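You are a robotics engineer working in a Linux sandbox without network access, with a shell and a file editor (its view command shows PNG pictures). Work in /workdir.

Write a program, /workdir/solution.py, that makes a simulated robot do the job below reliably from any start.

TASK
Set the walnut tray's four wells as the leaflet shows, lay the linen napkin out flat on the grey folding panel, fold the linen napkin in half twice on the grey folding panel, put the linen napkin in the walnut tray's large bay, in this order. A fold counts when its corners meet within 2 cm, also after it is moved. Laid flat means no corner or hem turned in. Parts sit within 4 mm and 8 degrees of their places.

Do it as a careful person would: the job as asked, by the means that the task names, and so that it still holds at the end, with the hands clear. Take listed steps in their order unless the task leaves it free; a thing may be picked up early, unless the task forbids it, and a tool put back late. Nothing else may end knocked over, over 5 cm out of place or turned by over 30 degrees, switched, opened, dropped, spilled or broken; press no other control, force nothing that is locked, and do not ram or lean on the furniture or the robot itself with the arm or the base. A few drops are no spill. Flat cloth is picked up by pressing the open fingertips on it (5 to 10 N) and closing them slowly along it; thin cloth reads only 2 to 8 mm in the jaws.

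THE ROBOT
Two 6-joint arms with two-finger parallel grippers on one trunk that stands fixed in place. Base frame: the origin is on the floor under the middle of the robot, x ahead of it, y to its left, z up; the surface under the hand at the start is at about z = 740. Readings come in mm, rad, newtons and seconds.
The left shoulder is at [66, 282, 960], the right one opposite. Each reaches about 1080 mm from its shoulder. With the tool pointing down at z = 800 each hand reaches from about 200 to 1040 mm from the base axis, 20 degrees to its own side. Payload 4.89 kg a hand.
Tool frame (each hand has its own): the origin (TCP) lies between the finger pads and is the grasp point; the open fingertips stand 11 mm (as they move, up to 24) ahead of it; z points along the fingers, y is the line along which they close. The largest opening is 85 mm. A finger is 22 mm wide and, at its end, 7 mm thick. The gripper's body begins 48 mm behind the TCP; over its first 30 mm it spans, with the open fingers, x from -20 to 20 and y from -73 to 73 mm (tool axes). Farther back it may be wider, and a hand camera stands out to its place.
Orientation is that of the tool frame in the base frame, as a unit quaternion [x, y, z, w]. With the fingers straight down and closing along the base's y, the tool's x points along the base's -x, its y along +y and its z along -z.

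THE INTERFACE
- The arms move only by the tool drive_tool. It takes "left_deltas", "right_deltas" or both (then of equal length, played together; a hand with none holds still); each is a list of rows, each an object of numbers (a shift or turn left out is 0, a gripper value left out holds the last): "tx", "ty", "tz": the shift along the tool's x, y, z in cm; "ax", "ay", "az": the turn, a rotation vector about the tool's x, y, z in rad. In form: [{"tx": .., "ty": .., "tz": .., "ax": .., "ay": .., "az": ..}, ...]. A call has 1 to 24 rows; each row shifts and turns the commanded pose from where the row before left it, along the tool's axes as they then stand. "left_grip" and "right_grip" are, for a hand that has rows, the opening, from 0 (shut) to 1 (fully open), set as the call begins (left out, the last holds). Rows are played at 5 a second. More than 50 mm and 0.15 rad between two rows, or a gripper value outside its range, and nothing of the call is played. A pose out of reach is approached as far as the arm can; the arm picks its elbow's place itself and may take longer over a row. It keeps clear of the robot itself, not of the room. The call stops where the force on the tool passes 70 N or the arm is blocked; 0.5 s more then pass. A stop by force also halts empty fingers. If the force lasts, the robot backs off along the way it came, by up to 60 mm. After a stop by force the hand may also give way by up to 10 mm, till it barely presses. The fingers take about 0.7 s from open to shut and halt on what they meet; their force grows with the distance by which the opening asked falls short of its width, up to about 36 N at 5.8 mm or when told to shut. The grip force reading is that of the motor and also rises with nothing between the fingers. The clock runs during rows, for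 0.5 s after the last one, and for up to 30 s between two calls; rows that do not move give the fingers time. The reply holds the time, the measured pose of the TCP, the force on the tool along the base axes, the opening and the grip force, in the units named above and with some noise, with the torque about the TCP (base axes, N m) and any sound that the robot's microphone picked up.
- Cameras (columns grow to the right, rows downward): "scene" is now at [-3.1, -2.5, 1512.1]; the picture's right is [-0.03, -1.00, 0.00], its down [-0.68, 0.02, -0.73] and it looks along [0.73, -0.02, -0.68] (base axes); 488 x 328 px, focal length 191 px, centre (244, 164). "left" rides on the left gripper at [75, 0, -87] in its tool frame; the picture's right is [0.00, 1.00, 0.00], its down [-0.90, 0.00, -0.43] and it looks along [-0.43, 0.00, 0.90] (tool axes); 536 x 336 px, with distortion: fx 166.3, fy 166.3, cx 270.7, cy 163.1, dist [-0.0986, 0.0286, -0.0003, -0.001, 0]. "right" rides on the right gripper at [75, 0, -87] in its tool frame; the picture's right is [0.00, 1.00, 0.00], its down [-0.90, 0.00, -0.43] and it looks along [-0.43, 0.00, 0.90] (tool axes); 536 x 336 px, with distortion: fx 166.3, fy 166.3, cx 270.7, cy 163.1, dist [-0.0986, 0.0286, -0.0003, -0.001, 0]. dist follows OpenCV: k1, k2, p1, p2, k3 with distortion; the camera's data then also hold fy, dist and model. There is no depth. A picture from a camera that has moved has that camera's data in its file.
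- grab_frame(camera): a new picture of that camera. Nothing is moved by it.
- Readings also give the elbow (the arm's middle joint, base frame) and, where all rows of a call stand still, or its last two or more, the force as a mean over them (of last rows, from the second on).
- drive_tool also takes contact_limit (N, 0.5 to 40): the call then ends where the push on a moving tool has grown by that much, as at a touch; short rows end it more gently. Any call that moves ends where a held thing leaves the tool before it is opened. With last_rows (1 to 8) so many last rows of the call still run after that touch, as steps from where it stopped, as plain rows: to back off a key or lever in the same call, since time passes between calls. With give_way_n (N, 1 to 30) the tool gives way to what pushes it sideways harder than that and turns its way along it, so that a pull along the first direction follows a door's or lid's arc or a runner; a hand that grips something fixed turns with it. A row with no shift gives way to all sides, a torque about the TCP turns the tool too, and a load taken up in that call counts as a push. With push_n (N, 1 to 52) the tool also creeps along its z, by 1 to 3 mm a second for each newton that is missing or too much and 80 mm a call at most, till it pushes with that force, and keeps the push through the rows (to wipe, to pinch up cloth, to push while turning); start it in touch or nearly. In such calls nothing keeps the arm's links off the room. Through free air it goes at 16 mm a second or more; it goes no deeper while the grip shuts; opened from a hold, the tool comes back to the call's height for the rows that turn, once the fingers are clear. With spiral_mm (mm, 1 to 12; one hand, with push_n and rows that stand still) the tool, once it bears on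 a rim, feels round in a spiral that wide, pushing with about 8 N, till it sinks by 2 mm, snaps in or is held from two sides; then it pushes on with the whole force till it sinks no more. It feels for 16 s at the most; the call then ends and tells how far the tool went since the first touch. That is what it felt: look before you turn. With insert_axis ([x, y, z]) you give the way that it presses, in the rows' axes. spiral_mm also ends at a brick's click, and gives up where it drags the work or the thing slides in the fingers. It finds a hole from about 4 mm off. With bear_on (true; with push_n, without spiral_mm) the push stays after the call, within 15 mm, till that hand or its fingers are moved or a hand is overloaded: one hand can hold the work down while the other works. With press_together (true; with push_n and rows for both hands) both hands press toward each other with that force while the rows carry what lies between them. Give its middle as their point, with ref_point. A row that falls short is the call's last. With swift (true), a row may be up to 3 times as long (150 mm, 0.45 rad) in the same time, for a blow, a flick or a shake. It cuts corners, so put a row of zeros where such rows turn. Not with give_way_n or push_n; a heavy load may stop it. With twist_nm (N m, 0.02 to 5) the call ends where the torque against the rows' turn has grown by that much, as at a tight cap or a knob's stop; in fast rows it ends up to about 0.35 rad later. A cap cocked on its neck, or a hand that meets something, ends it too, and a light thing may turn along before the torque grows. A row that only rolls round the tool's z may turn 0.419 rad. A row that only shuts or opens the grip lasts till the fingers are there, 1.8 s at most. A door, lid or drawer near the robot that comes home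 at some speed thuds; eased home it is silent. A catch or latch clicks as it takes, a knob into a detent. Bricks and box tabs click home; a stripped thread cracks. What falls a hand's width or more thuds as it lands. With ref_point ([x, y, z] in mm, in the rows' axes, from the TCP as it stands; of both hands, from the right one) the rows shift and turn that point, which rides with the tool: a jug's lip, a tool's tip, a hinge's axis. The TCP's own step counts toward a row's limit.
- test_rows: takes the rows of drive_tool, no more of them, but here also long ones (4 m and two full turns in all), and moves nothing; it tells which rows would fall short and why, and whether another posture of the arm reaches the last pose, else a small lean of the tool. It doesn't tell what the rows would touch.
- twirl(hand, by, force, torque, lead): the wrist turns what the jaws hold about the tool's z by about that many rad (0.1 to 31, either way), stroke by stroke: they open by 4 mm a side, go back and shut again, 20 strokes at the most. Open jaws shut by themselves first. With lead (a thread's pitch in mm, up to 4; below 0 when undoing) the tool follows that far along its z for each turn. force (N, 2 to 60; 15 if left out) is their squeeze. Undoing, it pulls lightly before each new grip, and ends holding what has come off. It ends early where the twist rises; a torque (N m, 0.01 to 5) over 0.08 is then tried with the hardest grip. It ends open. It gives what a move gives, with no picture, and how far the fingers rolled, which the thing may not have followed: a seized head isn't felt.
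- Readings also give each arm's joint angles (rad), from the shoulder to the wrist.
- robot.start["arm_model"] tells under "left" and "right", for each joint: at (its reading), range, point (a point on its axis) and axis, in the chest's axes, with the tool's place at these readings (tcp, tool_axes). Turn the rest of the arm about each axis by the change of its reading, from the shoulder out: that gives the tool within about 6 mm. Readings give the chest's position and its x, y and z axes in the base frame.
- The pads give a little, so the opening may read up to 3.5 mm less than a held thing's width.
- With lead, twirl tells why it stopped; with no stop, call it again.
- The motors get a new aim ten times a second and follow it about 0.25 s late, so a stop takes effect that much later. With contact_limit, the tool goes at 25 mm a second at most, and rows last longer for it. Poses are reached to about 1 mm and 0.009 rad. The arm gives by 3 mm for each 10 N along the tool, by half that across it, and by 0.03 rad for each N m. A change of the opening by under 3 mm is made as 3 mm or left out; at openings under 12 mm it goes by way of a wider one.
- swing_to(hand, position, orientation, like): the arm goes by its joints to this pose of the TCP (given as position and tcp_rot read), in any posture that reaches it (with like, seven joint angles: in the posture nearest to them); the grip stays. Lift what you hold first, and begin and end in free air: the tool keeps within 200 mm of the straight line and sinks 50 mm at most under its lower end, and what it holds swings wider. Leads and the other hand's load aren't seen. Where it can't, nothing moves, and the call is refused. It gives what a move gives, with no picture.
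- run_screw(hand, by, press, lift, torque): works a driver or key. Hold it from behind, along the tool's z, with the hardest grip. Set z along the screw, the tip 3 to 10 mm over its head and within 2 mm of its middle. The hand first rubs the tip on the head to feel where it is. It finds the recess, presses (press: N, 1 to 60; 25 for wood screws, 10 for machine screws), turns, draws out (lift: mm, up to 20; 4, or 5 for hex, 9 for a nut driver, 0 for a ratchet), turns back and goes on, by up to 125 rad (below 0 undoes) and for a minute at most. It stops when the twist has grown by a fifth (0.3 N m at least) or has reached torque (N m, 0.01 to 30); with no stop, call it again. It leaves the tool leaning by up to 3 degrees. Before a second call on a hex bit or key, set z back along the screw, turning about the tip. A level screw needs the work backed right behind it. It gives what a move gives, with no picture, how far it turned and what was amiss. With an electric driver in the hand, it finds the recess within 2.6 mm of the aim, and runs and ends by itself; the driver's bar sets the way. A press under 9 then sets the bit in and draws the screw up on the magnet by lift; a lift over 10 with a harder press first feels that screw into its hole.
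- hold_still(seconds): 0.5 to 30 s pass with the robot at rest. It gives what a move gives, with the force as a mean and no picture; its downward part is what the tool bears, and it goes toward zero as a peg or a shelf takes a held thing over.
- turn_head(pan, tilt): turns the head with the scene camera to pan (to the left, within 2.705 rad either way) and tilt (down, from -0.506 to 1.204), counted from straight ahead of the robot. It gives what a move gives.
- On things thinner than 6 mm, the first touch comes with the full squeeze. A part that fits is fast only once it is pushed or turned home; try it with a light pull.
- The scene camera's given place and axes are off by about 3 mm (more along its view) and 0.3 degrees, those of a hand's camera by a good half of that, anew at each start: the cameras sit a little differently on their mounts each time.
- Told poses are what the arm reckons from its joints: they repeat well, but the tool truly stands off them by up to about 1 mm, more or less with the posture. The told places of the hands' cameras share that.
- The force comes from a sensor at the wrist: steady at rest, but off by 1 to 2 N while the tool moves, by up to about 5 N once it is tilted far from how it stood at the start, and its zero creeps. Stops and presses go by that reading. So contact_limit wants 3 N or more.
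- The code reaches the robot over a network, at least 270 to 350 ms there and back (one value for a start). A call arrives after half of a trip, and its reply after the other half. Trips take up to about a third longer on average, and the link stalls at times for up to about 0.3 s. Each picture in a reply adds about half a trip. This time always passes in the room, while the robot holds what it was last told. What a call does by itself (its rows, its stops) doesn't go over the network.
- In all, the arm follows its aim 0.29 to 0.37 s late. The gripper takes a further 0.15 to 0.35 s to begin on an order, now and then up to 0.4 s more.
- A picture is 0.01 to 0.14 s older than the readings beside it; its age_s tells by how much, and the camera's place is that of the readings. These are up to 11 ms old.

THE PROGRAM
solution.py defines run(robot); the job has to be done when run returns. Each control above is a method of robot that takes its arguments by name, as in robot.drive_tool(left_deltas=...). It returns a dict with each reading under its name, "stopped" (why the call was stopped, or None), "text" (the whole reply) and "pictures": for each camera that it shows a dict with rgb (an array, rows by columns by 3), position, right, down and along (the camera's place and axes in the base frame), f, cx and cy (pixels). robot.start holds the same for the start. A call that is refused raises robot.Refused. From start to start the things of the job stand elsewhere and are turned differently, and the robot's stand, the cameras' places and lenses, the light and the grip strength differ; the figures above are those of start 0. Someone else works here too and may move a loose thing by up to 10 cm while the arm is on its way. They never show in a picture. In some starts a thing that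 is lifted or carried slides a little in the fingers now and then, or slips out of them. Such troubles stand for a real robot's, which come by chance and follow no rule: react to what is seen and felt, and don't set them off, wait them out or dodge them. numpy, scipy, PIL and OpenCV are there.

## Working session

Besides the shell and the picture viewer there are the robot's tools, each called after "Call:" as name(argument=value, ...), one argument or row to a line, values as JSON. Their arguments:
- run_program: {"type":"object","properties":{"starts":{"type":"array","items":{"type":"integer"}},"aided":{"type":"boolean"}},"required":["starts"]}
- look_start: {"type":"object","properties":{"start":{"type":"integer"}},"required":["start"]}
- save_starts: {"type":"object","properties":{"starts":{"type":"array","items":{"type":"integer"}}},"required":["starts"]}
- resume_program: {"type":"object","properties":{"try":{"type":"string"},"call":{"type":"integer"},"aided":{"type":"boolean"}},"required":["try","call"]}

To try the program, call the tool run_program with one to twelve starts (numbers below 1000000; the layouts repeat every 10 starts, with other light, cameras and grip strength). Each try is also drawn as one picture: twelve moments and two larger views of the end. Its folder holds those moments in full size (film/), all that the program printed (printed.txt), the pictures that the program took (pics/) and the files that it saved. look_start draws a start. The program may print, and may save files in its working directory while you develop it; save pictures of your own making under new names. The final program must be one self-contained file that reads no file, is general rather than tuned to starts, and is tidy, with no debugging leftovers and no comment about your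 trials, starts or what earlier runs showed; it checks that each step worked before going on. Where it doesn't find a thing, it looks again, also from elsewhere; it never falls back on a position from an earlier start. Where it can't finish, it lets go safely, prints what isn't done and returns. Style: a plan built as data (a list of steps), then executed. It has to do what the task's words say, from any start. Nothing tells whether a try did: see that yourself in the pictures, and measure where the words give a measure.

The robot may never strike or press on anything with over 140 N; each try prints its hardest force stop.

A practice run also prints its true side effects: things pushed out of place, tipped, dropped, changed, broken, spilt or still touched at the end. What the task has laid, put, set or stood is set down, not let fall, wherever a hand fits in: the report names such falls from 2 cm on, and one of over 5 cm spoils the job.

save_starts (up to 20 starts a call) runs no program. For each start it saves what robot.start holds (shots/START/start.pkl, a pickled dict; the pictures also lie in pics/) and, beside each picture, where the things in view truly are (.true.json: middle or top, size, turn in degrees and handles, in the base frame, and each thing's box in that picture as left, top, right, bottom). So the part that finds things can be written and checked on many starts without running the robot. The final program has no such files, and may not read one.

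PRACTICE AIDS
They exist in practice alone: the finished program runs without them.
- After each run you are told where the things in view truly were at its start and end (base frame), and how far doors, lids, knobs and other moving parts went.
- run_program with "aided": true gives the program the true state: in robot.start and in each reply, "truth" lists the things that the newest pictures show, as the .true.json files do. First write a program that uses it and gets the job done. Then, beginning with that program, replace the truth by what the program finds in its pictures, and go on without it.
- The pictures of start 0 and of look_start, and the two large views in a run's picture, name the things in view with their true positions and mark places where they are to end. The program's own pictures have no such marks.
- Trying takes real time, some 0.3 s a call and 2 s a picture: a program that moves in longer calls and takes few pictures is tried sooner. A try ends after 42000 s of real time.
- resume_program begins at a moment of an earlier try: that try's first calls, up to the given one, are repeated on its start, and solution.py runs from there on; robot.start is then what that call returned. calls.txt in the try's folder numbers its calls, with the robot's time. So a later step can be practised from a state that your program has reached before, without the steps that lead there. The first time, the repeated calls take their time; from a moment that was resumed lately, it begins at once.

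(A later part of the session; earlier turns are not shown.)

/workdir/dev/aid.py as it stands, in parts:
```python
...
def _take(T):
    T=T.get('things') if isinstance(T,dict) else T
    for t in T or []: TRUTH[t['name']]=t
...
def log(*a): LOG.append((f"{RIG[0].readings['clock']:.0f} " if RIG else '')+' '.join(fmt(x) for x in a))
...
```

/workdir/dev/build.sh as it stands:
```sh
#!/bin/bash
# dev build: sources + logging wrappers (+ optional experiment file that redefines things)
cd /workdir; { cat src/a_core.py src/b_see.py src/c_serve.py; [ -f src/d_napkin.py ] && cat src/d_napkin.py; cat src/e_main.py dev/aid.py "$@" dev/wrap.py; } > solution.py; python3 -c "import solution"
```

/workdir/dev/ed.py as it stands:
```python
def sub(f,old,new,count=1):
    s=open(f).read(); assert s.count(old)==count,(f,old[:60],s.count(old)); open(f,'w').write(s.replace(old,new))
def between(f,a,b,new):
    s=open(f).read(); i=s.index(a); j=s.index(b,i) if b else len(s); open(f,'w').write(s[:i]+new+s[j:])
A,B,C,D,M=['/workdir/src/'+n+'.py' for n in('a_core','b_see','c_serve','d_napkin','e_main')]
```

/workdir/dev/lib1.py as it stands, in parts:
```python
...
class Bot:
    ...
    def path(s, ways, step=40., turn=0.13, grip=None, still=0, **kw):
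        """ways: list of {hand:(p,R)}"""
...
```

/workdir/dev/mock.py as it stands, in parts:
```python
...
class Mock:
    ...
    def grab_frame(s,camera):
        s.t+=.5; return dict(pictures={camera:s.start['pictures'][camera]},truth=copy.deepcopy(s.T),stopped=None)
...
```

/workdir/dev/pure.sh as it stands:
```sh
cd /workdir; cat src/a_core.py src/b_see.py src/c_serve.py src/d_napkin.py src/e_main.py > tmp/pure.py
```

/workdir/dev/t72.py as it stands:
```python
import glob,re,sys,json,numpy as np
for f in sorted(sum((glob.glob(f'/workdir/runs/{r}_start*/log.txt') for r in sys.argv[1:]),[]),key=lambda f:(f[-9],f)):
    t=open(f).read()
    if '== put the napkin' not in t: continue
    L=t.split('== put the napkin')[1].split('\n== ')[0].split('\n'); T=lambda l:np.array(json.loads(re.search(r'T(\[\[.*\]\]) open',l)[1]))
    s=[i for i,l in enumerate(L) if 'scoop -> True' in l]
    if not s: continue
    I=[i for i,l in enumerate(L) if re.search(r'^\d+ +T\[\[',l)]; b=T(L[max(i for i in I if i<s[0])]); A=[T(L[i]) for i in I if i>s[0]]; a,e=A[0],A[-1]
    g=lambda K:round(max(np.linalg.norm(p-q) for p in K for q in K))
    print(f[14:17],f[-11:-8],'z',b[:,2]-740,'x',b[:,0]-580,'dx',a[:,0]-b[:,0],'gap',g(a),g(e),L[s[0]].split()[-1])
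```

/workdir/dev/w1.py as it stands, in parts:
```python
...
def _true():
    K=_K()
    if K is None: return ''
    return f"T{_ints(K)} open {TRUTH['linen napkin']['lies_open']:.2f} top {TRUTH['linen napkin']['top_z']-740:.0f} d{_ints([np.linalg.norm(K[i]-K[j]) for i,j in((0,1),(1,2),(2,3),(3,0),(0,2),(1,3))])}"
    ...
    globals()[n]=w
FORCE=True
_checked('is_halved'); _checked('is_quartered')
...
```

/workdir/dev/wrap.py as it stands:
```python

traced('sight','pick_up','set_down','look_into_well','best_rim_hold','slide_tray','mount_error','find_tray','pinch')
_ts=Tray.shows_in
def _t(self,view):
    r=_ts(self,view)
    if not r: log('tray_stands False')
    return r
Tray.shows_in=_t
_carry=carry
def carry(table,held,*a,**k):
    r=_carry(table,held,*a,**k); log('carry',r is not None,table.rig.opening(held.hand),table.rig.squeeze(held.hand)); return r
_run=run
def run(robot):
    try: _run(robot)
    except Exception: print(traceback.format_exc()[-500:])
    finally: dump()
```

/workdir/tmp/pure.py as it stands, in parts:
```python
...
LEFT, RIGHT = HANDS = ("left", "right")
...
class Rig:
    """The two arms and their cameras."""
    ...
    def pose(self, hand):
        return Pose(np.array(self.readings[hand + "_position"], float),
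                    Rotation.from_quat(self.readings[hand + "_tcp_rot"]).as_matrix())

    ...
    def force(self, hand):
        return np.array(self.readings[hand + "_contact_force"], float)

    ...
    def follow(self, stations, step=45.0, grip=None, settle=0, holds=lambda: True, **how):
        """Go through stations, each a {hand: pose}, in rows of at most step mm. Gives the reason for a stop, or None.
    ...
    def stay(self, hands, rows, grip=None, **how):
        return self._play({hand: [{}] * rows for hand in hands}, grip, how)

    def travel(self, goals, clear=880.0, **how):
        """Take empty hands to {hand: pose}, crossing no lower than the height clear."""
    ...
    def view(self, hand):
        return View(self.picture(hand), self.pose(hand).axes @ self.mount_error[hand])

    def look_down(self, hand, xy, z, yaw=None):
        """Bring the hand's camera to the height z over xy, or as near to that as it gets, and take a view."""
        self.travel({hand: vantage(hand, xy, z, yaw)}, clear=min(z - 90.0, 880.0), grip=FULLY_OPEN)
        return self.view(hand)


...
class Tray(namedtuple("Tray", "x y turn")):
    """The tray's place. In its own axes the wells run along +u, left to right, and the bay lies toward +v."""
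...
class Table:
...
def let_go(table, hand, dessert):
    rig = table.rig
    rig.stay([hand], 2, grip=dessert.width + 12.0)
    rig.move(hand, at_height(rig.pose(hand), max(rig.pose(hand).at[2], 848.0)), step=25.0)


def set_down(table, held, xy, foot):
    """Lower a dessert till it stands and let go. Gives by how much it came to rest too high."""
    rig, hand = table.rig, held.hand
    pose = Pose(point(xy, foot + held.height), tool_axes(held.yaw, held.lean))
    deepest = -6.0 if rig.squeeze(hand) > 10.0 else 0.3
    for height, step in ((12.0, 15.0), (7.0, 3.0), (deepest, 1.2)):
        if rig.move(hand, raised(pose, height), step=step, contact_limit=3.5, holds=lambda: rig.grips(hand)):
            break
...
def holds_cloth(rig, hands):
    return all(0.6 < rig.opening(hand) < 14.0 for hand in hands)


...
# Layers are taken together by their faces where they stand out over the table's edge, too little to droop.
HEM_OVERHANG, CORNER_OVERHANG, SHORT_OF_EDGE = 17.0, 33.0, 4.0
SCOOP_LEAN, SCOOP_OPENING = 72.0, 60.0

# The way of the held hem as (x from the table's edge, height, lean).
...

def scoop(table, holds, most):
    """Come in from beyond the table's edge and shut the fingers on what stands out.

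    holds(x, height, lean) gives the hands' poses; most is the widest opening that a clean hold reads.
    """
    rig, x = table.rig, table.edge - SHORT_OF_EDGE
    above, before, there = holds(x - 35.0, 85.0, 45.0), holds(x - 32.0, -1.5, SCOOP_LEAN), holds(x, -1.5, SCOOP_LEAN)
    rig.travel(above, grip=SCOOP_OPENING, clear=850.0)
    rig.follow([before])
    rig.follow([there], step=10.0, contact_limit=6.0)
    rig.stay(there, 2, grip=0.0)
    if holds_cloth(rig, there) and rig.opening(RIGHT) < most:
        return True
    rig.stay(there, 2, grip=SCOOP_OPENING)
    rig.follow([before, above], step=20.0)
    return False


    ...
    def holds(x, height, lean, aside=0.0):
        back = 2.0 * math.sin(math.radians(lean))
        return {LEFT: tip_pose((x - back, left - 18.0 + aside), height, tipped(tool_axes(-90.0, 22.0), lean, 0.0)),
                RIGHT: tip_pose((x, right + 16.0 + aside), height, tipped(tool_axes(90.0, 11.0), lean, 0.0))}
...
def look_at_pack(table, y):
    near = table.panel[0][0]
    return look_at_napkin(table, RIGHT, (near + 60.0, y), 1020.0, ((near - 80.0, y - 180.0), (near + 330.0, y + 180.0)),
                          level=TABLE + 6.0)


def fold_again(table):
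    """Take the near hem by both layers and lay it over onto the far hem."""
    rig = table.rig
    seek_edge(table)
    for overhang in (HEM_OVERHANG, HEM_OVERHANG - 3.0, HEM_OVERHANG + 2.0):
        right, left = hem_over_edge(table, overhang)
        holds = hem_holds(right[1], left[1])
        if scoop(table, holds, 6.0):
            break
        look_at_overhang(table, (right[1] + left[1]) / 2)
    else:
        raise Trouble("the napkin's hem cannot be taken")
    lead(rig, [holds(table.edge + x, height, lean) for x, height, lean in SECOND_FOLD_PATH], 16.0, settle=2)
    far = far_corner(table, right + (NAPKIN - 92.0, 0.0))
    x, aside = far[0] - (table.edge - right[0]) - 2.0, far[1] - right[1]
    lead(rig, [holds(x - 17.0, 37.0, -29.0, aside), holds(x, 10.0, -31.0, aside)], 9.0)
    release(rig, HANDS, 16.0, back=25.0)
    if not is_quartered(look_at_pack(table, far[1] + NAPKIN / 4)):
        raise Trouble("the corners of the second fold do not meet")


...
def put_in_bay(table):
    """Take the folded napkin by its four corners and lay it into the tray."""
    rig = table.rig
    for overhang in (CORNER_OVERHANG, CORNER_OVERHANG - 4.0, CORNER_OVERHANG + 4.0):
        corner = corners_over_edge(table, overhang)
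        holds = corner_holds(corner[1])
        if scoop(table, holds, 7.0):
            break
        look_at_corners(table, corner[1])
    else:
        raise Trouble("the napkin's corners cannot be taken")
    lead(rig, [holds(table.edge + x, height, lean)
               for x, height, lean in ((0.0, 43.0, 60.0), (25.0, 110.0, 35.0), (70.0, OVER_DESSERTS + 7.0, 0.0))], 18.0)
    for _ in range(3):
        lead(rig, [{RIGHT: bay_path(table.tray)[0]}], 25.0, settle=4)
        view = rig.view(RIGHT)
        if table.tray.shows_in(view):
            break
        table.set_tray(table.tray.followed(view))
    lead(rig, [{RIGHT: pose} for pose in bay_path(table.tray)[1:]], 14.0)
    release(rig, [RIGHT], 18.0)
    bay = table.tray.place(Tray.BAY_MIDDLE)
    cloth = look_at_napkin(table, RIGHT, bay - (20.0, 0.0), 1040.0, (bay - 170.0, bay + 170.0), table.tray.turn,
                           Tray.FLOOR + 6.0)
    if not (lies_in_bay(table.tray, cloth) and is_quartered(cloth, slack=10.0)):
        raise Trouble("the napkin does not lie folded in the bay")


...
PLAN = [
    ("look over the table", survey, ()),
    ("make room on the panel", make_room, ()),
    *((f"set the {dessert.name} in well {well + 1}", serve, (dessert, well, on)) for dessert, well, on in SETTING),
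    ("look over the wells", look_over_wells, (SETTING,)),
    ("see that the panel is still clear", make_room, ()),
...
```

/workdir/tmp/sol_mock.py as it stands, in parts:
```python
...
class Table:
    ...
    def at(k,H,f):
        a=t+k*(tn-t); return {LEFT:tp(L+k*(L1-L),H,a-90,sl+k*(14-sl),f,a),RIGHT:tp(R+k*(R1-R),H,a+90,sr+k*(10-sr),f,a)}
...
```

```bash
cd /workdir; python3 - <<'EOF'
import sys; sys.path.insert(0,'dev')
from ed import *
sub(D,'''HEM_OVERHANG, CORNER_OVERHANG, SHORT_OF_EDGE = 17.0, 33.0, 4.0
SCOOP_LEAN, SCOOP_OPENING = 72.0, 60.0
''','''HEM_OVERHANG, CORNER_OVERHANG = 17.0, 33.0
SCOOP_LEAN, SCOOP_OPENING = 72.0, 60.0

# How the fingers shut there, as (x from the table's edge, opening). They draw back as they shut on the corners, so that
# the lower finger strokes a drooping one outward.
ON_HEM, ON_CORNERS = ((-4.0, 0.0),), ((10.0, 45.0), (5.5, 30.0), (1.0, 15.0), (-4.0, 0.0))
''')
sub(D,'''def scoop(table, holds, most):''','''def scoop(table, holds, shutting, most):''')
sub(D,'''    rig, x = table.rig, table.edge - SHORT_OF_EDGE
    above, before, there = holds(x - 35.0, 85.0, 45.0), holds(x - 32.0, -1.5, SCOOP_LEAN), holds(x, -1.5, SCOOP_LEAN)
    rig.travel(above, grip=SCOOP_OPENING, clear=850.0)
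    rig.follow([before])
    rig.follow([there], step=10.0, contact_limit=6.0)
    rig.stay(there, 2, grip=0.0)
    if holds_cloth(rig, there) and rig.opening(RIGHT) < most:
        return True
    rig.stay(there, 2, grip=SCOOP_OPENING)
''','''    rig = table.rig
    above, before = holds(table.edge - 39.0, 85.0, 45.0), holds(table.edge - 36.0, -1.5, SCOOP_LEAN)
    hands = list(above)
    rig.travel(above, grip=SCOOP_OPENING, clear=850.0)
    rig.follow([before])
    for x, opening in shutting:
        rig.follow([holds(table.edge + x, -1.5, SCOOP_LEAN)], step=10.0, contact_limit=6.0)
        rig.stay(hands, 2, grip=opening)
    if holds_cloth(rig, hands) and rig.opening(RIGHT) < most:
        return True
    rig.stay(hands, 2, grip=SCOOP_OPENING)
''')
sub(D,"scoop(table, holds, 6.0)","scoop(table, holds, ON_HEM, 6.0)")
sub(D,"scoop(table, holds, 7.0)","scoop(table, holds, ON_CORNERS, 7.0)")
EOF
cat > dev/w5.py <<'EOF'

def setup(table):
    rig=table.rig; _take(rig.robot.grab_frame(camera='scene').get('truth'))
    p=np.array(TRUTH['grey folding panel'].get('top') or TRUTH['grey folding panel']['centre'])[:2]
    table.panel=(p-210,p+210); table.edge=580.; y=rig.pose(RIGHT).at[1]; look_at_pack(table,y)
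    rig.look_down(RIGHT,np.array([750.,-440]),1135.); t=TRUTH['walnut tray']; table.tray=Tray(*t['centre'][:2],t['yaw'])
_stay=Rig.stay
def _s(self,hands,rows,grip=None,**how):
    r=_stay(self,hands,rows,grip,**how)
    if sys._getframe(1).f_code.co_name=='scoop': self.view(RIGHT); log('shut',grip,self.pose(RIGHT).at,self.opening(RIGHT),self.force(RIGHT),_true()[:66])
    return r
Rig.stay=_s
PLAN[:]=[('setup',setup,()),PLAN[12]]
EOF
bash dev/build.sh dev/w1.py dev/w5.py
```

```text
(no output)
```

Call:
resume_program(
  try="050_start752",
  call=294,
  aided=true,
)

```text
start 752: the program ran to its end; ended at 667 s after 42 calls; force stops 0; side effects: none; picture: runs/054_start752/film.png
truly, at the start (base frame, mm): walnut tray middle [864.0, -445.0, 748.0], turned 147.0 degrees; espresso tumbler middle [759.0, 170.0, 773.0], turned -72.0 degrees; mousse glass middle [687.0, 55.0, 771.0], turned -111.0 degrees; fluted cake middle [657.0, 146.0, 765.0], turned 28.0 degrees; pistachio macaron middle [782.0, 32.0, 756.0], turned -172.0 degrees; raspberry macaron middle [762.0, 287.0, 751.0], turned -29.0 degrees; linen napkin middle [960.0, 204.0, 749.0], its own corners [[986.0, 64.0, 741.0], [855.0, 73.0, 743.0], [875.0, 351.0, 741.0], [1062.0, 333.0, 741.0]], 47% lying open; grey folding panel top [830.0, -200.0, 740.0], turned 0.0 degrees; walnut tray's large bay top [844.0, -476.0, 747.0], turned 147.0 degrees; slate platter middle [717.0, 128.0, 742.0], turned -89.0 degrees
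truly, at the end (base frame, mm): walnut tray middle [863.0, -534.0, 748.0], turned 147.0 degrees; espresso tumbler middle [1006.0, -487.0, 775.0], turned -80.0 degrees; mousse glass middle [951.0, -452.0, 773.0], turned -112.0 degrees; fluted cake middle [899.0, -418.0, 767.0], turned 15.0 degrees; pistachio macaron middle [847.0, -384.0, 758.0], turned -172.0 degrees; raspberry macaron middle [847.0, -385.0, 781.0], turned -30.0 degrees; linen napkin middle [842.0, -566.0, 750.0], its own corners [[818.0, -460.0, 755.0], [816.0, -469.0, 756.0], [822.0, -468.0, 754.0], [819.0, -475.0, 747.0]], 26% lying open; grey folding panel top [830.0, -200.0, 740.0], turned 0.0 degrees; walnut tray's large bay top [842.0, -566.0, 747.0], turned 147.0 degrees; slate platter middle [729.0, 129.0, 742.0], turned -89.0 degrees
All steps are done.
```

```bash
cd /workdir && grep -E 'T\[|STOP|scoop ->' runs/054_start752/log.txt | cut -c1-140
```

```text
573       T[[781,-155,746],[779,-149,748],[775,-151,747],[783,-151,741]] open 0.26 top 17 d[7,5,10,7,7,8]
607       T[[546,-118,737],[550,-121,742],[553,-116,741],[553,-123,723]] open 0.26 top 15 d[7,6,19,16,8,19]
618 shut 45.0 (567.2 -121.6 752.7) 46.1 (-2.2 -0.9 -2.5) T[[545,-118,745],[550,-121,747],[552,-116,745],[573,-124,729]] ope
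622 shut 30.0 (562.8 -121.3 752.7) 30.5 (-0.4 -0.9 -0.7) T[[549,-118,758],[553,-121,757],[554,-115,755],[573,-124,736]] ope
630 shut 15.0 (558.5 -121.9 752.3) 15.1 (0.4 -0.9 -1.3) T[[551,-119,763],[555,-122,762],[556,-116,761],[571,-124,743]] ope
633 shut 0.0 (553.3 -121.2 752.2) 3.1 (0.4 -0.4 -0.1) T[[548,-119,755],[552,-122,755],[553,-116,755],[568,-123,748]] ope
633 scoop -> True (84.7 3.1)
633       T[[548,-119,755],[552,-122,755],[553,-116,755],[568,-123,748]] open 0.26 top 16 d[5,6,18,22,6,17]
664       T[[818,-460,755],[816,-469,756],[822,-468,754],[819,-475,747]] open 0.26 top 24 d[9,6,10,17,9,11]
```

```bash
cd /workdir && python3 - <<'EOF'
import sys; sys.path.insert(0,'dev')
from ed import *
sub(D,'''# How the fingers shut there, as (x from the table's edge, opening). They draw back as they shut on the corners, so that
# the lower finger strokes a drooping one outward.
ON_HEM, ON_CORNERS = ((-4.0, 0.0),), ((10.0, 45.0), (5.5, 30.0), (1.0, 15.0), (-4.0, 0.0))
''','''# How the fingers shut there, as (x from the table's edge, height, opening). At the corners they come in low and draw
# back as they shut, so that the lower finger strokes a drooping one outward.
ON_HEM = ((-4.0, -1.5, 0.0),)
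ON_CORNERS = ((10.0, -13.0, SCOOP_OPENING), (8.0, -1.5, 45.0), (2.5, -1.5, 30.0), (-2.5, -1.5, 15.0), (-6.0, -1.5, 0.0))
''')
sub(D,"holds(table.edge - 36.0, -1.5, SCOOP_LEAN)","holds(table.edge - 36.0, shutting[0][1], SCOOP_LEAN)")
sub(D,'''    for x, opening in shutting:
        rig.follow([holds(table.edge + x, -1.5, SCOOP_LEAN)]''','''    for x, height, opening in shutting:
        rig.follow([holds(table.edge + x, height, SCOOP_LEAN)]''')
EOF
bash dev/build.sh dev/w1.py dev/w5.py
```

```text
(no output)
```

Call:
resume_program(
  try="050_start752",
  call=294,
  aided=true,
)

```text
start 752: the program ran to its end; ended at 689 s after 55 calls; force stops 0; side effects: none; picture: runs/055_start752/film.png
truly, at the start (base frame, mm): walnut tray middle [864.0, -445.0, 748.0], turned 147.0 degrees; espresso tumbler middle [759.0, 170.0, 773.0], turned -72.0 degrees; mousse glass middle [687.0, 55.0, 771.0], turned -111.0 degrees; fluted cake middle [657.0, 146.0, 765.0], turned 28.0 degrees; pistachio macaron middle [782.0, 32.0, 756.0], turned -172.0 degrees; raspberry macaron middle [762.0, 287.0, 751.0], turned -29.0 degrees; linen napkin middle [960.0, 204.0, 749.0], its own corners [[986.0, 64.0, 741.0], [855.0, 73.0, 743.0], [875.0, 351.0, 741.0], [1062.0, 333.0, 741.0]], 47% lying open; grey folding panel top [830.0, -200.0, 740.0], turned 0.0 degrees; walnut tray's large bay top [844.0, -476.0, 747.0], turned 147.0 degrees; slate platter middle [717.0, 128.0, 742.0], turned -89.0 degrees
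truly, at the end (base frame, mm): walnut tray middle [863.0, -534.0, 748.0], turned 147.0 degrees; espresso tumbler middle [1006.0, -487.0, 775.0], turned -80.0 degrees; mousse glass middle [951.0, -452.0, 773.0], turned -112.0 degrees; fluted cake middle [899.0, -418.0, 767.0], turned 15.0 degrees; pistachio macaron middle [847.0, -384.0, 758.0], turned -172.0 degrees; raspberry macaron middle [847.0, -385.0, 781.0], turned -30.0 degrees; linen napkin middle [842.0, -570.0, 750.0], its own corners [[818.0, -465.0, 753.0], [815.0, -472.0, 755.0], [822.0, -473.0, 752.0], [815.0, -465.0, 748.0]], 26% lying open; grey folding panel top [830.0, -200.0, 740.0], turned 0.0 degrees; walnut tray's large bay top [842.0, -566.0, 747.0], turned 147.0 degrees; slate platter middle [729.0, 129.0, 742.0], turned -89.0 degrees
All steps are done.
```

```bash
cd /workdir && grep -E 'T\[|STOP|scoop ->' runs/055_start752/log.txt | cut -c1-140
```

```text
573       T[[781,-155,746],[779,-149,748],[775,-151,747],[783,-151,741]] open 0.26 top 17 d[7,5,10,7,7,8]
607       T[[545,-119,736],[549,-122,740],[551,-117,740],[552,-124,721]] open 0.26 top 15 d[6,5,20,17,7,19]
631       T[[547,-113,741],[551,-116,744],[554,-111,743],[553,-118,726]] open 0.26 top 15 d[6,6,18,17,8,18]
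641 shut 60.0 (567.5 -116.6 741.1) 60.5 (-0.1 -0.5 -1.3) T[[547,-113,741],[551,-116,744],[554,-111,743],[553,-118,726]] ope
644 shut 45.0 (565.6 -116.7 752.3) 45.1 (0.8 -1.2 -1.3) T[[547,-113,745],[552,-116,747],[554,-111,745],[558,-118,733]] ope
648 shut 30.0 (559.2 -116.9 752.3) 30.5 (0.8 -0.9 -1.5) T[[549,-112,753],[553,-116,753],[555,-110,751],[555,-118,740]] ope
652 shut 15.0 (555.0 -116.6 752.4) 15.1 (0.5 -0.2 -1.0) T[[549,-113,754],[553,-116,754],[554,-111,752],[551,-118,748]] ope
655 shut 0.0 (550.9 -116.3 752.9) 2.9 (0.7 -0.5 -0.6) T[[549,-114,755],[553,-117,754],[554,-111,754],[551,-118,753]] ope
655 scoop -> True (84.7 2.9)
655       T[[549,-114,755],[553,-117,754],[554,-111,754],[551,-118,753]] open 0.26 top 16 d[5,6,8,5,6,2]
686       T[[818,-465,753],[815,-472,755],[822,-473,752],[815,-465,748]] open 0.26 top 25 d[8,8,11,6,9,10]
```

```bash
cd /workdir && python3 - <<'EOF'
import sys; sys.path.insert(0,'dev')
from ed import *
sub(D,"(8.0, -1.5, 45.0), (2.5, -1.5, 30.0), (-2.5, -1.5, 15.0)","(6.0, -1.5, 45.0), (1.0, -1.5, 30.0), (-3.0, -1.5, 15.0)")
EOF
sed -i 's/^FORCE=True/FORCE=False/' dev/w1.py; bash dev/pure.sh; python3 dev/names.py; timeout 300 python3 dev/napmock.py 2>&1 | tail -4 | cut -c1-200; bash dev/build.sh dev/w1.py; mkdir -p tmp/src_056; cp src/*.py tmp/src_056
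```

```text
unused ['run'] ['run']
table missing set()
rig missing set()
long []
    fold_again 210    put_in_bay 300 r7 r11 r7 r11    go -116 rel 135 start lean 0
L 9 tray [ 842. -484.  113.] corner [ 934. -306.] y -75 crease -10 left 160.0
    lay_out 103 r8 l25 r15 l42 r31 l39 r28 l17 r8 l6    fold_once 135 l10 r17  !!reach call 88 left [788.  -2. 838.] [814. -77.]
    fold_again 210    put_in_bay 300 r1 r14 r19 r1 r14 r19    go -112 rel 135 start lean 0
```

Call:
run_program(
  starts=[760,761,762,763,764,765,766,767,768,769,772,773],
  aided=true,
)

```text
start 760: the program ran to its end; ended at 719 s after 367 calls; force stops 0; side effects: none; picture: runs/056_start760/film.png
truly, at the start (base frame, mm): walnut tray middle [814.0, -429.0, 748.0], turned 92.0 degrees; espresso tumbler middle [742.0, 311.0, 773.0], turned -92.0 degrees; mousse glass middle [641.0, 291.0, 771.0], turned -137.0 degrees; fluted cake middle [738.0, 148.0, 765.0], turned -48.0 degrees; pistachio macaron middle [805.0, 165.0, 756.0], turned -179.0 degrees; raspberry macaron middle [764.0, 431.0, 751.0], turned -95.0 degrees; linen napkin middle [1008.0, 349.0, 749.0], its own corners [[986.0, 214.0, 741.0], [872.0, 244.0, 742.0], [1000.0, 499.0, 777.0], [1082.0, 463.0, 741.0]], 45% lying open; grey folding panel top [830.0, -100.0, 740.0], turned 0.0 degrees; walnut tray's large bay top [776.0, -431.0, 747.0], turned 92.0 degrees; slate platter middle [730.0, 215.0, 742.0], turned -90.0 degrees
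truly, at the end (base frame, mm): walnut tray middle [814.0, -429.0, 748.0], turned 92.0 degrees; espresso tumbler middle [936.0, -519.0, 775.0], turned -86.0 degrees; mousse glass middle [934.0, -454.0, 773.0], turned -138.0 degrees; fluted cake middle [931.0, -393.0, 767.0], turned -48.0 degrees; pistachio macaron middle [930.0, -332.0, 758.0], turned -178.0 degrees; raspberry macaron middle [929.0, -332.0, 781.0], turned -96.0 degrees; linen napkin middle [762.0, -434.0, 750.0], its own corners [[690.0, -515.0, 751.0], [690.0, -506.0, 754.0], [690.0, -505.0, 755.0], [694.0, -515.0, 749.0]], 26% lying open; grey folding panel top [830.0, -100.0, 740.0], turned 0.0 degrees; walnut tray's large bay top [776.0, -431.0, 747.0], turned 92.0 degrees; slate platter middle [745.0, 214.0, 742.0], turned -90.0 degrees
All steps are done.

start 761: the program ran to its end; ended at 706 s after 356 calls; force stops 0; side effects: none; picture: runs/056_start761/film.png
truly, at the start (base frame, mm): walnut tray middle [846.0, -443.0, 748.0], turned -48.0 degrees; espresso tumbler middle [787.0, 299.0, 768.0], turned -165.0 degrees; mousse glass middle [602.0, 34.0, 769.0], turned 90.0 degrees; fluted cake middle [635.0, 100.0, 765.0], turned -130.0 degrees; pistachio macaron middle [720.0, 43.0, 756.0], turned -65.0 degrees; raspberry macaron middle [702.0, 174.0, 756.0], turned -157.0 degrees; linen napkin middle [991.0, 209.0, 748.0], its own corners [[961.0, 67.0, 741.0], [845.0, 124.0, 742.0], [969.0, 378.0, 741.0], [1105.0, 307.0, 741.0]], 48% lying open; grey folding panel top [830.0, -200.0, 740.0], turned 0.0 degrees; walnut tray's large bay top [874.0, -417.0, 747.0], turned -48.0 degrees; slate platter middle [718.0, 116.0, 742.0], turned -94.0 degrees
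truly, at the end (base frame, mm): walnut tray middle [846.0, -445.0, 748.0], turned -47.0 degrees; espresso tumbler middle [696.0, -457.0, 775.0], turned -164.0 degrees; mousse glass middle [739.0, -505.0, 773.0], turned 93.0 degrees; fluted cake middle [782.0, -549.0, 767.0], turned -128.0 degrees; pistachio macaron middle [823.0, -594.0, 758.0], turned -64.0 degrees; raspberry macaron middle [823.0, -594.0, 781.0], turned -156.0 degrees; linen napkin middle [879.0, -416.0, 750.0], its own corners [[872.0, -523.0, 756.0], [873.0, -520.0, 756.0], [869.0, -516.0, 754.0], [881.0, -523.0, 749.0]], 26% lying open; grey folding panel top [830.0, -200.0, 740.0], turned 0.0 degrees; walnut tray's large bay top [874.0, -420.0, 747.0], turned -47.0 degrees; slate platter middle [726.0, 125.0, 742.0], turned -98.0 degrees
All steps are done.

start 762: the program ran to its end; ended at 660 s after 336 calls; force stops 0; side effects: none; picture: runs/056_start762/film.png
truly, at the start (base frame, mm): walnut tray middle [864.0, -445.0, 748.0], turned 147.0 degrees; espresso tumbler middle [759.0, 170.0, 773.0], turned -72.0 degrees; mousse glass middle [687.0, 55.0, 771.0], turned -111.0 degrees; fluted cake middle [657.0, 146.0, 765.0], turned 28.0 degrees; pistachio macaron middle [782.0, 32.0, 756.0], turned -172.0 degrees; raspberry macaron middle [762.0, 287.0, 751.0], turned -29.0 degrees; linen napkin middle [960.0, 204.0, 749.0], its own corners [[986.0, 64.0, 741.0], [855.0, 73.0, 743.0], [875.0, 351.0, 741.0], [1062.0, 333.0, 741.0]], 47% lying open; grey folding panel top [830.0, -200.0, 740.0], turned 0.0 degrees; walnut tray's large bay top [844.0, -476.0, 747.0], turned 147.0 degrees; slate platter middle [717.0, 128.0, 742.0], turned -89.0 degrees
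truly, at the end (base frame, mm): walnut tray middle [867.0, -445.0, 748.0], turned 147.0 degrees; espresso tumbler middle [1011.0, -398.0, 775.0], turned -73.0 degrees; mousse glass middle [957.0, -363.0, 773.0], turned -112.0 degrees; fluted cake middle [905.0, -329.0, 767.0], turned 28.0 degrees; pistachio macaron middle [854.0, -296.0, 758.0], turned -172.0 degrees; raspberry macaron middle [855.0, -297.0, 781.0], turned -31.0 degrees; linen napkin middle [841.0, -477.0, 750.0], its own corners [[818.0, -373.0, 755.0], [820.0, -376.0, 755.0], [822.0, -378.0, 755.0], [814.0, -374.0, 748.0]], 26% lying open; grey folding panel top [830.0, -200.0, 740.0], turned 0.0 degrees; walnut tray's large bay top [846.0, -477.0, 747.0], turned 147.0 degrees; slate platter middle [733.0, 130.0, 742.0], turned -90.0 degrees
All steps are done.

start 763: the program ran to its end; ended at 787 s after 420 calls; force stops 0; side effects: none; picture: runs/056_start763/film.png
truly, at the start (base frame, mm): walnut tray middle [772.0, -373.0, 748.0], turned -165.0 degrees; espresso tumbler middle [630.0, 159.0, 773.0], turned -65.0 degrees; mousse glass middle [868.0, 385.0, 766.0], turned -80.0 degrees; fluted cake middle [795.0, 299.0, 765.0], turned -19.0 degrees; pistachio macaron middle [800.0, 197.0, 756.0], turned 2.0 degrees; raspberry macaron middle [770.0, 423.0, 751.0], turned -126.0 degrees; linen napkin middle [999.0, 253.0, 750.0], its own corners [[973.0, 112.0, 741.0], [855.0, 163.0, 742.0], [1002.0, 404.0, 778.0], [1095.0, 357.0, 741.0]], 44% lying open; grey folding panel top [830.0, -100.0, 740.0], turned 0.0 degrees; walnut tray's large bay top [782.0, -410.0, 747.0], turned -165.0 degrees; slate platter middle [715.0, 230.0, 742.0], turned -90.0 degrees
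truly, at the end (base frame, mm): walnut tray middle [771.0, -415.0, 748.0], turned -165.0 degrees; espresso tumbler middle [830.0, -276.0, 775.0], turned -63.0 degrees; mousse glass middle [767.0, -293.0, 773.0], turned -85.0 degrees; fluted cake middle [708.0, -309.0, 767.0], turned -19.0 degrees; pistachio macaron middle [647.0, -325.0, 758.0], turned 4.0 degrees; raspberry macaron middle [648.0, -324.0, 781.0], turned -125.0 degrees; linen napkin middle [779.0, -463.0, 750.0], its own corners [[725.0, -558.0, 753.0], [726.0, -549.0, 755.0], [728.0, -550.0, 756.0], [730.0, -558.0, 748.0]], 26% lying open; grey folding panel top [830.0, -100.0, 740.0], turned 0.0 degrees; walnut tray's large bay top [781.0, -451.0, 747.0], turned -165.0 degrees; slate platter middle [733.0, 229.0, 742.0], turned -90.0 degrees
All steps are done.

start 764: the program ran to its end; ended at 689 s after 353 calls; force stops 0; side effects: none; picture: runs/056_start764/film.png
truly, at the start (base frame, mm): walnut tray middle [831.0, -428.0, 748.0], turned 103.0 degrees; espresso tumbler middle [789.0, 310.0, 773.0], turned 23.0 degrees; mousse glass middle [645.0, 137.0, 771.0], turned 39.0 degrees; fluted cake middle [797.0, 220.0, 765.0], turned 148.0 degrees; pistachio macaron middle [643.0, 223.0, 756.0], turned 111.0 degrees; raspberry macaron middle [724.0, 409.0, 751.0], turned 125.0 degrees; linen napkin middle [983.0, 324.0, 749.0], its own corners [[999.0, 182.0, 741.0], [868.0, 201.0, 742.0], [905.0, 474.0, 741.0], [1053.0, 450.0, 741.0]], 48% lying open; grey folding panel top [830.0, -100.0, 740.0], turned 0.0 degrees; walnut tray's large bay top [794.0, -437.0, 747.0], turned 103.0 degrees; slate platter middle [716.0, 220.0, 742.0], turned -95.0 degrees
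truly, at the end (base frame, mm): walnut tray middle [831.0, -428.0, 748.0], turned 103.0 degrees; espresso tumbler middle [967.0, -494.0, 775.0], turned 24.0 degrees; mousse glass middle [952.0, -431.0, 773.0], turned 39.0 degrees; fluted cake middle [939.0, -370.0, 767.0], turned 146.0 degrees; pistachio macaron middle [926.0, -311.0, 758.0], turned 111.0 degrees; raspberry macaron middle [926.0, -311.0, 781.0], turned 123.0 degrees; linen napkin middle [783.0, -442.0, 750.0], its own corners [[726.0, -533.0, 755.0], [728.0, -529.0, 754.0], [727.0, -524.0, 753.0], [731.0, -534.0, 749.0]], 26% lying open; grey folding panel top [830.0, -100.0, 740.0], turned 0.0 degrees; walnut tray's large bay top [794.0, -437.0, 747.0], turned 103.0 degrees; slate platter middle [724.0, 229.0, 742.0], turned -99.0 degrees
All steps are done.

start 765: the program ran to its end; ended at 655 s after 327 calls; force stops 0; side effects: none; picture: runs/056_start765/film.png
truly, at the start (base frame, mm): walnut tray middle [811.0, -616.0, 748.0], turned 164.0 degrees; espresso tumbler middle [720.0, 334.0, 768.0], turned 173.0 degrees; mousse glass middle [609.0, -87.0, 766.0], turned 150.0 degrees; fluted cake middle [707.0, 234.0, 764.0], turned -36.0 degrees; pistachio macaron middle [858.0, 271.0, 751.0], turned -173.0 degrees; raspberry macaron middle [648.0, 72.0, 756.0], turned 34.0 degrees; linen napkin middle [978.0, 216.0, 748.0], its own corners [[1019.0, 77.0, 741.0], [892.0, 69.0, 742.0], [875.0, 354.0, 741.0], [1034.0, 354.0, 741.0]], 49% lying open; grey folding panel top [830.0, -200.0, 740.0], turned 0.0 degrees; walnut tray's large bay top [800.0, -653.0, 747.0], turned 164.0 degrees; slate platter middle [717.0, 121.0, 742.0], turned -89.0 degrees
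truly, at the end (base frame, mm): walnut tray middle [811.0, -616.0, 748.0], turned 164.0 degrees; espresso tumbler middle [933.0, -528.0, 775.0], turned 173.0 degrees; mousse glass middle [871.0, -512.0, 773.0], turned 150.0 degrees; fluted cake middle [811.0, -495.0, 767.0], turned -34.0 degrees; pistachio macaron middle [752.0, -477.0, 758.0], turned -174.0 degrees; raspberry macaron middle [752.0, -477.0, 781.0], turned 35.0 degrees; linen napkin middle [793.0, -661.0, 750.0], its own corners [[701.0, -714.0, 754.0], [706.0, -713.0, 755.0], [703.0, -707.0, 753.0], [703.0, -719.0, 750.0]], 26% lying open; grey folding panel top [830.0, -200.0, 740.0], turned 0.0 degrees; walnut tray's large bay top [800.0, -653.0, 747.0], turned 164.0 degrees; slate platter middle [727.0, 131.0, 742.0], turned -95.0 degrees
All steps are done.

start 766: the program ran to its end; ended at 679 s after 361 calls; force stops 0; side effects: none; picture: runs/056_start766/film.png
truly, at the start (base frame, mm): walnut tray middle [848.0, -434.0, 748.0], turned -95.0 degrees; espresso tumbler middle [689.0, 170.0, 773.0], turned -63.0 degrees; mousse glass middle [649.0, 73.0, 771.0], turned -56.0 degrees; fluted cake middle [645.0, 261.0, 760.0], turned 33.0 degrees; pistachio macaron middle [768.0, 23.0, 756.0], turned 18.0 degrees; raspberry macaron middle [715.0, 279.0, 751.0], turned 82.0 degrees; linen napkin middle [1011.0, 180.0, 751.0], its own corners [[1025.0, 38.0, 741.0], [896.0, 54.0, 742.0], [937.0, 335.0, 741.0], [1088.0, 306.0, 742.0]], 47% lying open; grey folding panel top [830.0, -200.0, 740.0], turned 0.0 degrees; walnut tray's large bay top [886.0, -438.0, 747.0], turned -95.0 degrees; slate platter middle [723.0, 110.0, 742.0], turned -89.0 degrees
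truly, at the end (base frame, mm): walnut tray middle [847.0, -436.0, 748.0], turned -95.0 degrees; espresso tumbler middle [738.0, -333.0, 775.0], turned -63.0 degrees; mousse glass middle [732.0, -397.0, 773.0], turned -55.0 degrees; fluted cake middle [727.0, -457.0, 767.0], turned 34.0 degrees; pistachio macaron middle [722.0, -518.0, 758.0], turned 18.0 degrees; raspberry macaron middle [722.0, -519.0, 781.0], turned 82.0 degrees; linen napkin middle [887.0, -446.0, 749.0], its own corners [[804.0, -514.0, 752.0], [808.0, -512.0, 757.0], [808.0, -508.0, 757.0], [806.0, -516.0, 749.0]], 26% lying open; grey folding panel top [830.0, -200.0, 740.0], turned 0.0 degrees; walnut tray's large bay top [885.0, -439.0, 747.0], turned -95.0 degrees; slate platter middle [737.0, 109.0, 742.0], turned -88.0 degrees
All steps are done.

start 767: the program ran to its end; ended at 819 s after 409 calls; force stops 0; side effects: none; picture: runs/056_start767/film.png
truly, at the start (base frame, mm): walnut tray middle [810.0, -435.0, 748.0], turned -41.0 degrees; espresso tumbler middle [857.0, 275.0, 768.0], turned -41.0 degrees; mousse glass middle [633.0, 32.0, 769.0], turned 148.0 degrees; fluted cake middle [757.0, 32.0, 765.0], turned 88.0 degrees; pistachio macaron middle [604.0, 108.0, 754.0], turned -10.0 degrees; raspberry macaron middle [753.0, 128.0, 756.0], turned 7.0 degrees; linen napkin middle [999.0, 136.0, 748.0], its own corners [[973.0, 1.0, 741.0], [862.0, 36.0, 742.0], [950.0, 297.0, 741.0], [1085.0, 242.0, 741.0]], 48% lying open; grey folding panel top [830.0, -200.0, 740.0], turned 0.0 degrees; walnut tray's large bay top [835.0, -406.0, 747.0], turned -41.0 degrees; slate platter middle [716.0, 140.0, 742.0], turned -94.0 degrees
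truly, at the end (base frame, mm): walnut tray middle [811.0, -439.0, 748.0], turned -40.0 degrees; espresso tumbler middle [664.0, -468.0, 775.0], turned -41.0 degrees; mousse glass middle [712.0, -510.0, 773.0], turned 147.0 degrees; fluted cake middle [759.0, -550.0, 767.0], turned 54.0 degrees; pistachio macaron middle [806.0, -589.0, 758.0], turned -8.0 degrees; raspberry macaron middle [805.0, -590.0, 781.0], turned 8.0 degrees; linen napkin middle [840.0, -410.0, 750.0], its own corners [[850.0, -518.0, 749.0], [850.0, -513.0, 755.0], [847.0, -510.0, 754.0], [853.0, -514.0, 748.0]], 26% lying open; grey folding panel top [830.0, -200.0, 740.0], turned 0.0 degrees; walnut tray's large bay top [836.0, -410.0, 747.0], turned -40.0 degrees; slate platter middle [745.0, 141.0, 742.0], turned -93.0 degrees
All steps are done.

start 768: the program ran to its end; ended at 711 s after 371 calls; force stops 0; side effects: none; picture: runs/056_start768/film.png
truly, at the start (base frame, mm): walnut tray middle [816.0, -458.0, 748.0], turned 109.0 degrees; espresso tumbler middle [789.0, 337.0, 773.0], turned -90.0 degrees; mousse glass middle [599.0, 54.0, 766.0], turned 38.0 degrees; fluted cake middle [695.0, 462.0, 760.0], turned 17.0 degrees; pistachio macaron middle [692.0, 348.0, 756.0], turned -86.0 degrees; raspberry macaron middle [627.0, 279.0, 755.0], turned 132.0 degrees; linen napkin middle [982.0, 348.0, 749.0], its own corners [[939.0, 210.0, 741.0], [831.0, 276.0, 741.0], [968.0, 517.0, 741.0], [1094.0, 436.0, 741.0]], 48% lying open; grey folding panel top [830.0, -50.0, 740.0], turned 0.0 degrees; walnut tray's large bay top [780.0, -470.0, 747.0], turned 109.0 degrees; slate platter middle [730.0, 272.0, 742.0], turned -90.0 degrees
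truly, at the end (base frame, mm): walnut tray middle [816.0, -458.0, 748.0], turned 109.0 degrees; espresso tumbler middle [957.0, -509.0, 775.0], turned -90.0 degrees; mousse glass middle [937.0, -447.0, 773.0], turned 38.0 degrees; fluted cake middle [919.0, -391.0, 767.0], turned 16.0 degrees; pistachio macaron middle [898.0, -331.0, 758.0], turned -85.0 degrees; raspberry macaron middle [897.0, -331.0, 781.0], turned 134.0 degrees; linen napkin middle [765.0, -478.0, 750.0], its own corners [[717.0, -576.0, 752.0], [717.0, -568.0, 751.0], [716.0, -565.0, 752.0], [723.0, -578.0, 752.0]], 26% lying open; grey folding panel top [830.0, -50.0, 740.0], turned 0.0 degrees; walnut tray's large bay top [780.0, -470.0, 747.0], turned 109.0 degrees; slate platter middle [745.0, 271.0, 742.0], turned -90.0 degrees
All steps are done.

start 769: the program ran to its end; ended at 735 s after 380 calls; force stops 0; side effects: none; picture: runs/056_start769/film.png
truly, at the start (base frame, mm): walnut tray middle [842.0, -484.0, 748.0], turned 113.0 degrees; espresso tumbler middle [660.0, 376.0, 772.0], turned 55.0 degrees; mousse glass middle [790.0, 420.0, 766.0], turned -88.0 degrees; fluted cake middle [619.0, 277.0, 764.0], turned -73.0 degrees; pistachio macaron middle [748.0, 249.0, 756.0], turned -48.0 degrees; raspberry macaron middle [638.0, 191.0, 756.0], turned 59.0 degrees; linen napkin middle [1016.0, 359.0, 750.0], its own corners [[1024.0, 215.0, 741.0], [899.0, 247.0, 741.0], [954.0, 509.0, 768.0], [1092.0, 484.0, 741.0]], 43% lying open; grey folding panel top [830.0, -50.0, 740.0], turned 0.0 degrees; walnut tray's large bay top [807.0, -499.0, 747.0], turned 113.0 degrees; slate platter middle [728.0, 264.0, 742.0], turned -92.0 degrees
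truly, at the end (base frame, mm): walnut tray middle [842.0, -484.0, 748.0], turned 113.0 degrees; espresso tumbler middle [986.0, -524.0, 775.0], turned 50.0 degrees; mousse glass middle [962.0, -464.0, 773.0], turned -84.0 degrees; fluted cake middle [937.0, -408.0, 767.0], turned -77.0 degrees; pistachio macaron middle [915.0, -351.0, 758.0], turned -48.0 degrees; raspberry macaron middle [914.0, -352.0, 781.0], turned 58.0 degrees; linen napkin middle [793.0, -503.0, 750.0], its own corners [[756.0, -603.0, 755.0], [752.0, -600.0, 753.0], [752.0, -597.0, 754.0], [760.0, -602.0, 750.0]], 26% lying open; grey folding panel top [830.0, -50.0, 740.0], turned 0.0 degrees; walnut tray's large bay top [807.0, -499.0, 747.0], turned 113.0 degrees; slate platter middle [738.0, 271.0, 742.0], turned -97.0 degrees
All steps are done.

start 772: the program ran to its end; ended at 684 s after 353 calls; force stops 0; side effects: none; picture: runs/056_start772/film.png
truly, at the start (base frame, mm): walnut tray middle [864.0, -445.0, 748.0], turned 147.0 degrees; espresso tumbler middle [759.0, 170.0, 773.0], turned -72.0 degrees; mousse glass middle [687.0, 55.0, 771.0], turned -111.0 degrees; fluted cake middle [657.0, 146.0, 765.0], turned 28.0 degrees; pistachio macaron middle [782.0, 32.0, 756.0], turned -172.0 degrees; raspberry macaron middle [762.0, 287.0, 751.0], turned -29.0 degrees; linen napkin middle [960.0, 204.0, 749.0], its own corners [[986.0, 64.0, 741.0], [855.0, 73.0, 743.0], [875.0, 351.0, 741.0], [1062.0, 333.0, 741.0]], 47% lying open; grey folding panel top [830.0, -200.0, 740.0], turned 0.0 degrees; walnut tray's large bay top [844.0, -476.0, 747.0], turned 147.0 degrees; slate platter middle [717.0, 128.0, 742.0], turned -89.0 degrees
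truly, at the end (base frame, mm): walnut tray middle [868.0, -445.0, 748.0], turned 146.0 degrees; espresso tumbler middle [1013.0, -399.0, 775.0], turned -73.0 degrees; mousse glass middle [959.0, -363.0, 773.0], turned -112.0 degrees; fluted cake middle [907.0, -328.0, 767.0], turned 27.0 degrees; pistachio macaron middle [857.0, -295.0, 758.0], turned -173.0 degrees; raspberry macaron middle [857.0, -296.0, 781.0], turned -31.0 degrees; linen napkin middle [843.0, -491.0, 750.0], its own corners [[863.0, -596.0, 754.0], [863.0, -591.0, 754.0], [861.0, -590.0, 754.0], [869.0, -595.0, 748.0]], 26% lying open; grey folding panel top [830.0, -200.0, 740.0], turned 0.0 degrees; walnut tray's large bay top [847.0, -476.0, 747.0], turned 146.0 degrees; slate platter middle [733.0, 129.0, 742.0], turned -89.0 degrees
All steps are done.

start 773: the program ran to its end; ended at 791 s after 420 calls; force stops 0; side effects: none; picture: runs/056_start773/film.png
truly, at the start (base frame, mm): walnut tray middle [772.0, -373.0, 748.0], turned -165.0 degrees; espresso tumbler middle [630.0, 159.0, 773.0], turned -65.0 degrees; mousse glass middle [868.0, 385.0, 766.0], turned -80.0 degrees; fluted cake middle [795.0, 299.0, 765.0], turned -19.0 degrees; pistachio macaron middle [800.0, 197.0, 756.0], turned 2.0 degrees; raspberry macaron middle [770.0, 423.0, 751.0], turned -126.0 degrees; linen napkin middle [999.0, 253.0, 750.0], its own corners [[973.0, 112.0, 741.0], [855.0, 163.0, 742.0], [1002.0, 404.0, 778.0], [1095.0, 357.0, 741.0]], 44% lying open; grey folding panel top [830.0, -100.0, 740.0], turned 0.0 degrees; walnut tray's large bay top [782.0, -410.0, 747.0], turned -165.0 degrees; slate platter middle [715.0, 230.0, 742.0], turned -90.0 degrees
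truly, at the end (base frame, mm): walnut tray middle [773.0, -374.0, 748.0], turned -166.0 degrees; espresso tumbler middle [834.0, -237.0, 775.0], turned -66.0 degrees; mousse glass middle [771.0, -252.0, 773.0], turned -81.0 degrees; fluted cake middle [712.0, -267.0, 767.0], turned -20.0 degrees; pistachio macaron middle [654.0, -282.0, 758.0], turned 1.0 degrees; raspberry macaron middle [653.0, -283.0, 781.0], turned -127.0 degrees; linen napkin middle [780.0, -419.0, 750.0], its own corners [[727.0, -514.0, 755.0], [724.0, -505.0, 756.0], [727.0, -505.0, 757.0], [729.0, -514.0, 750.0]], 26% lying open; grey folding panel top [830.0, -100.0, 740.0], turned 0.0 degrees; walnut tray's large bay top [782.0, -410.0, 747.0], turned -166.0 degrees; slate platter middle [715.0, 230.0, 742.0], turned -90.0 degrees
All steps are done.
```

```bash
cd /workdir && bash dev/pure.sh && cp tmp/pure.py solution.py && python3 -m py_compile solution.py && wc solution.py && diff -r src tmp/src_056 && echo same; python3 dev/t72.py 056 2>&1 | tail -40
```

```text
 1615  8944 74563 solution.py
same
056 760 z [-5  2  3 -8] x [-35 -30 -30 -28] dx [2 1 2 1] gap 8 12 2.9)
056 761 z [ 4  5  4 -8] x [-32 -31 -27 -27] dx [1 2 1 1] gap 8 15 3.1)
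056 762 z [ -2   0   1 -16] x [-35 -33 -31 -27] dx [ 2  2  1 -1] gap 8 11 2.9)
056 772 z [  1   3   4 -14] x [-34 -29 -28 -27] dx [2 2 1 0] gap 7 11 2.9)
056 763 z [  0   4   5 -10] x [-35 -28 -29 -28] dx [2 1 1 0] gap 7 12 2.8)
056 773 z [ 6  6  6 -8] x [-33 -28 -27 -27] dx [1 1 1 1] gap 8 12 3.1)
056 764 z [ 2  3  3 -7] x [-33 -30 -27 -28] dx [1 1 0 1] gap 7 11 3.1)
056 765 z [ 3  3  2 -9] x [-33 -29 -28 -28] dx [2 2 1 0] gap 7 12 3.2)
056 766 z [-7 -1  3 -9] x [-35 -33 -31 -30] dx [1 1 1 1] gap 6 11 2.8)
056 767 z [-7  2  3 -7] x [-31 -29 -27 -25] dx [1 2 1 1] gap 7 10 2.9)
056 768 z [ -4  -3  -1 -18] x [-36 -30 -28 -29] dx [ 1  0 -1 -3] gap 10 15 3.2)
056 769 z [ 4  2  3 -8] x [-32 -31 -29 -25] dx [2 1 1 1] gap 9 10 2.9)
```

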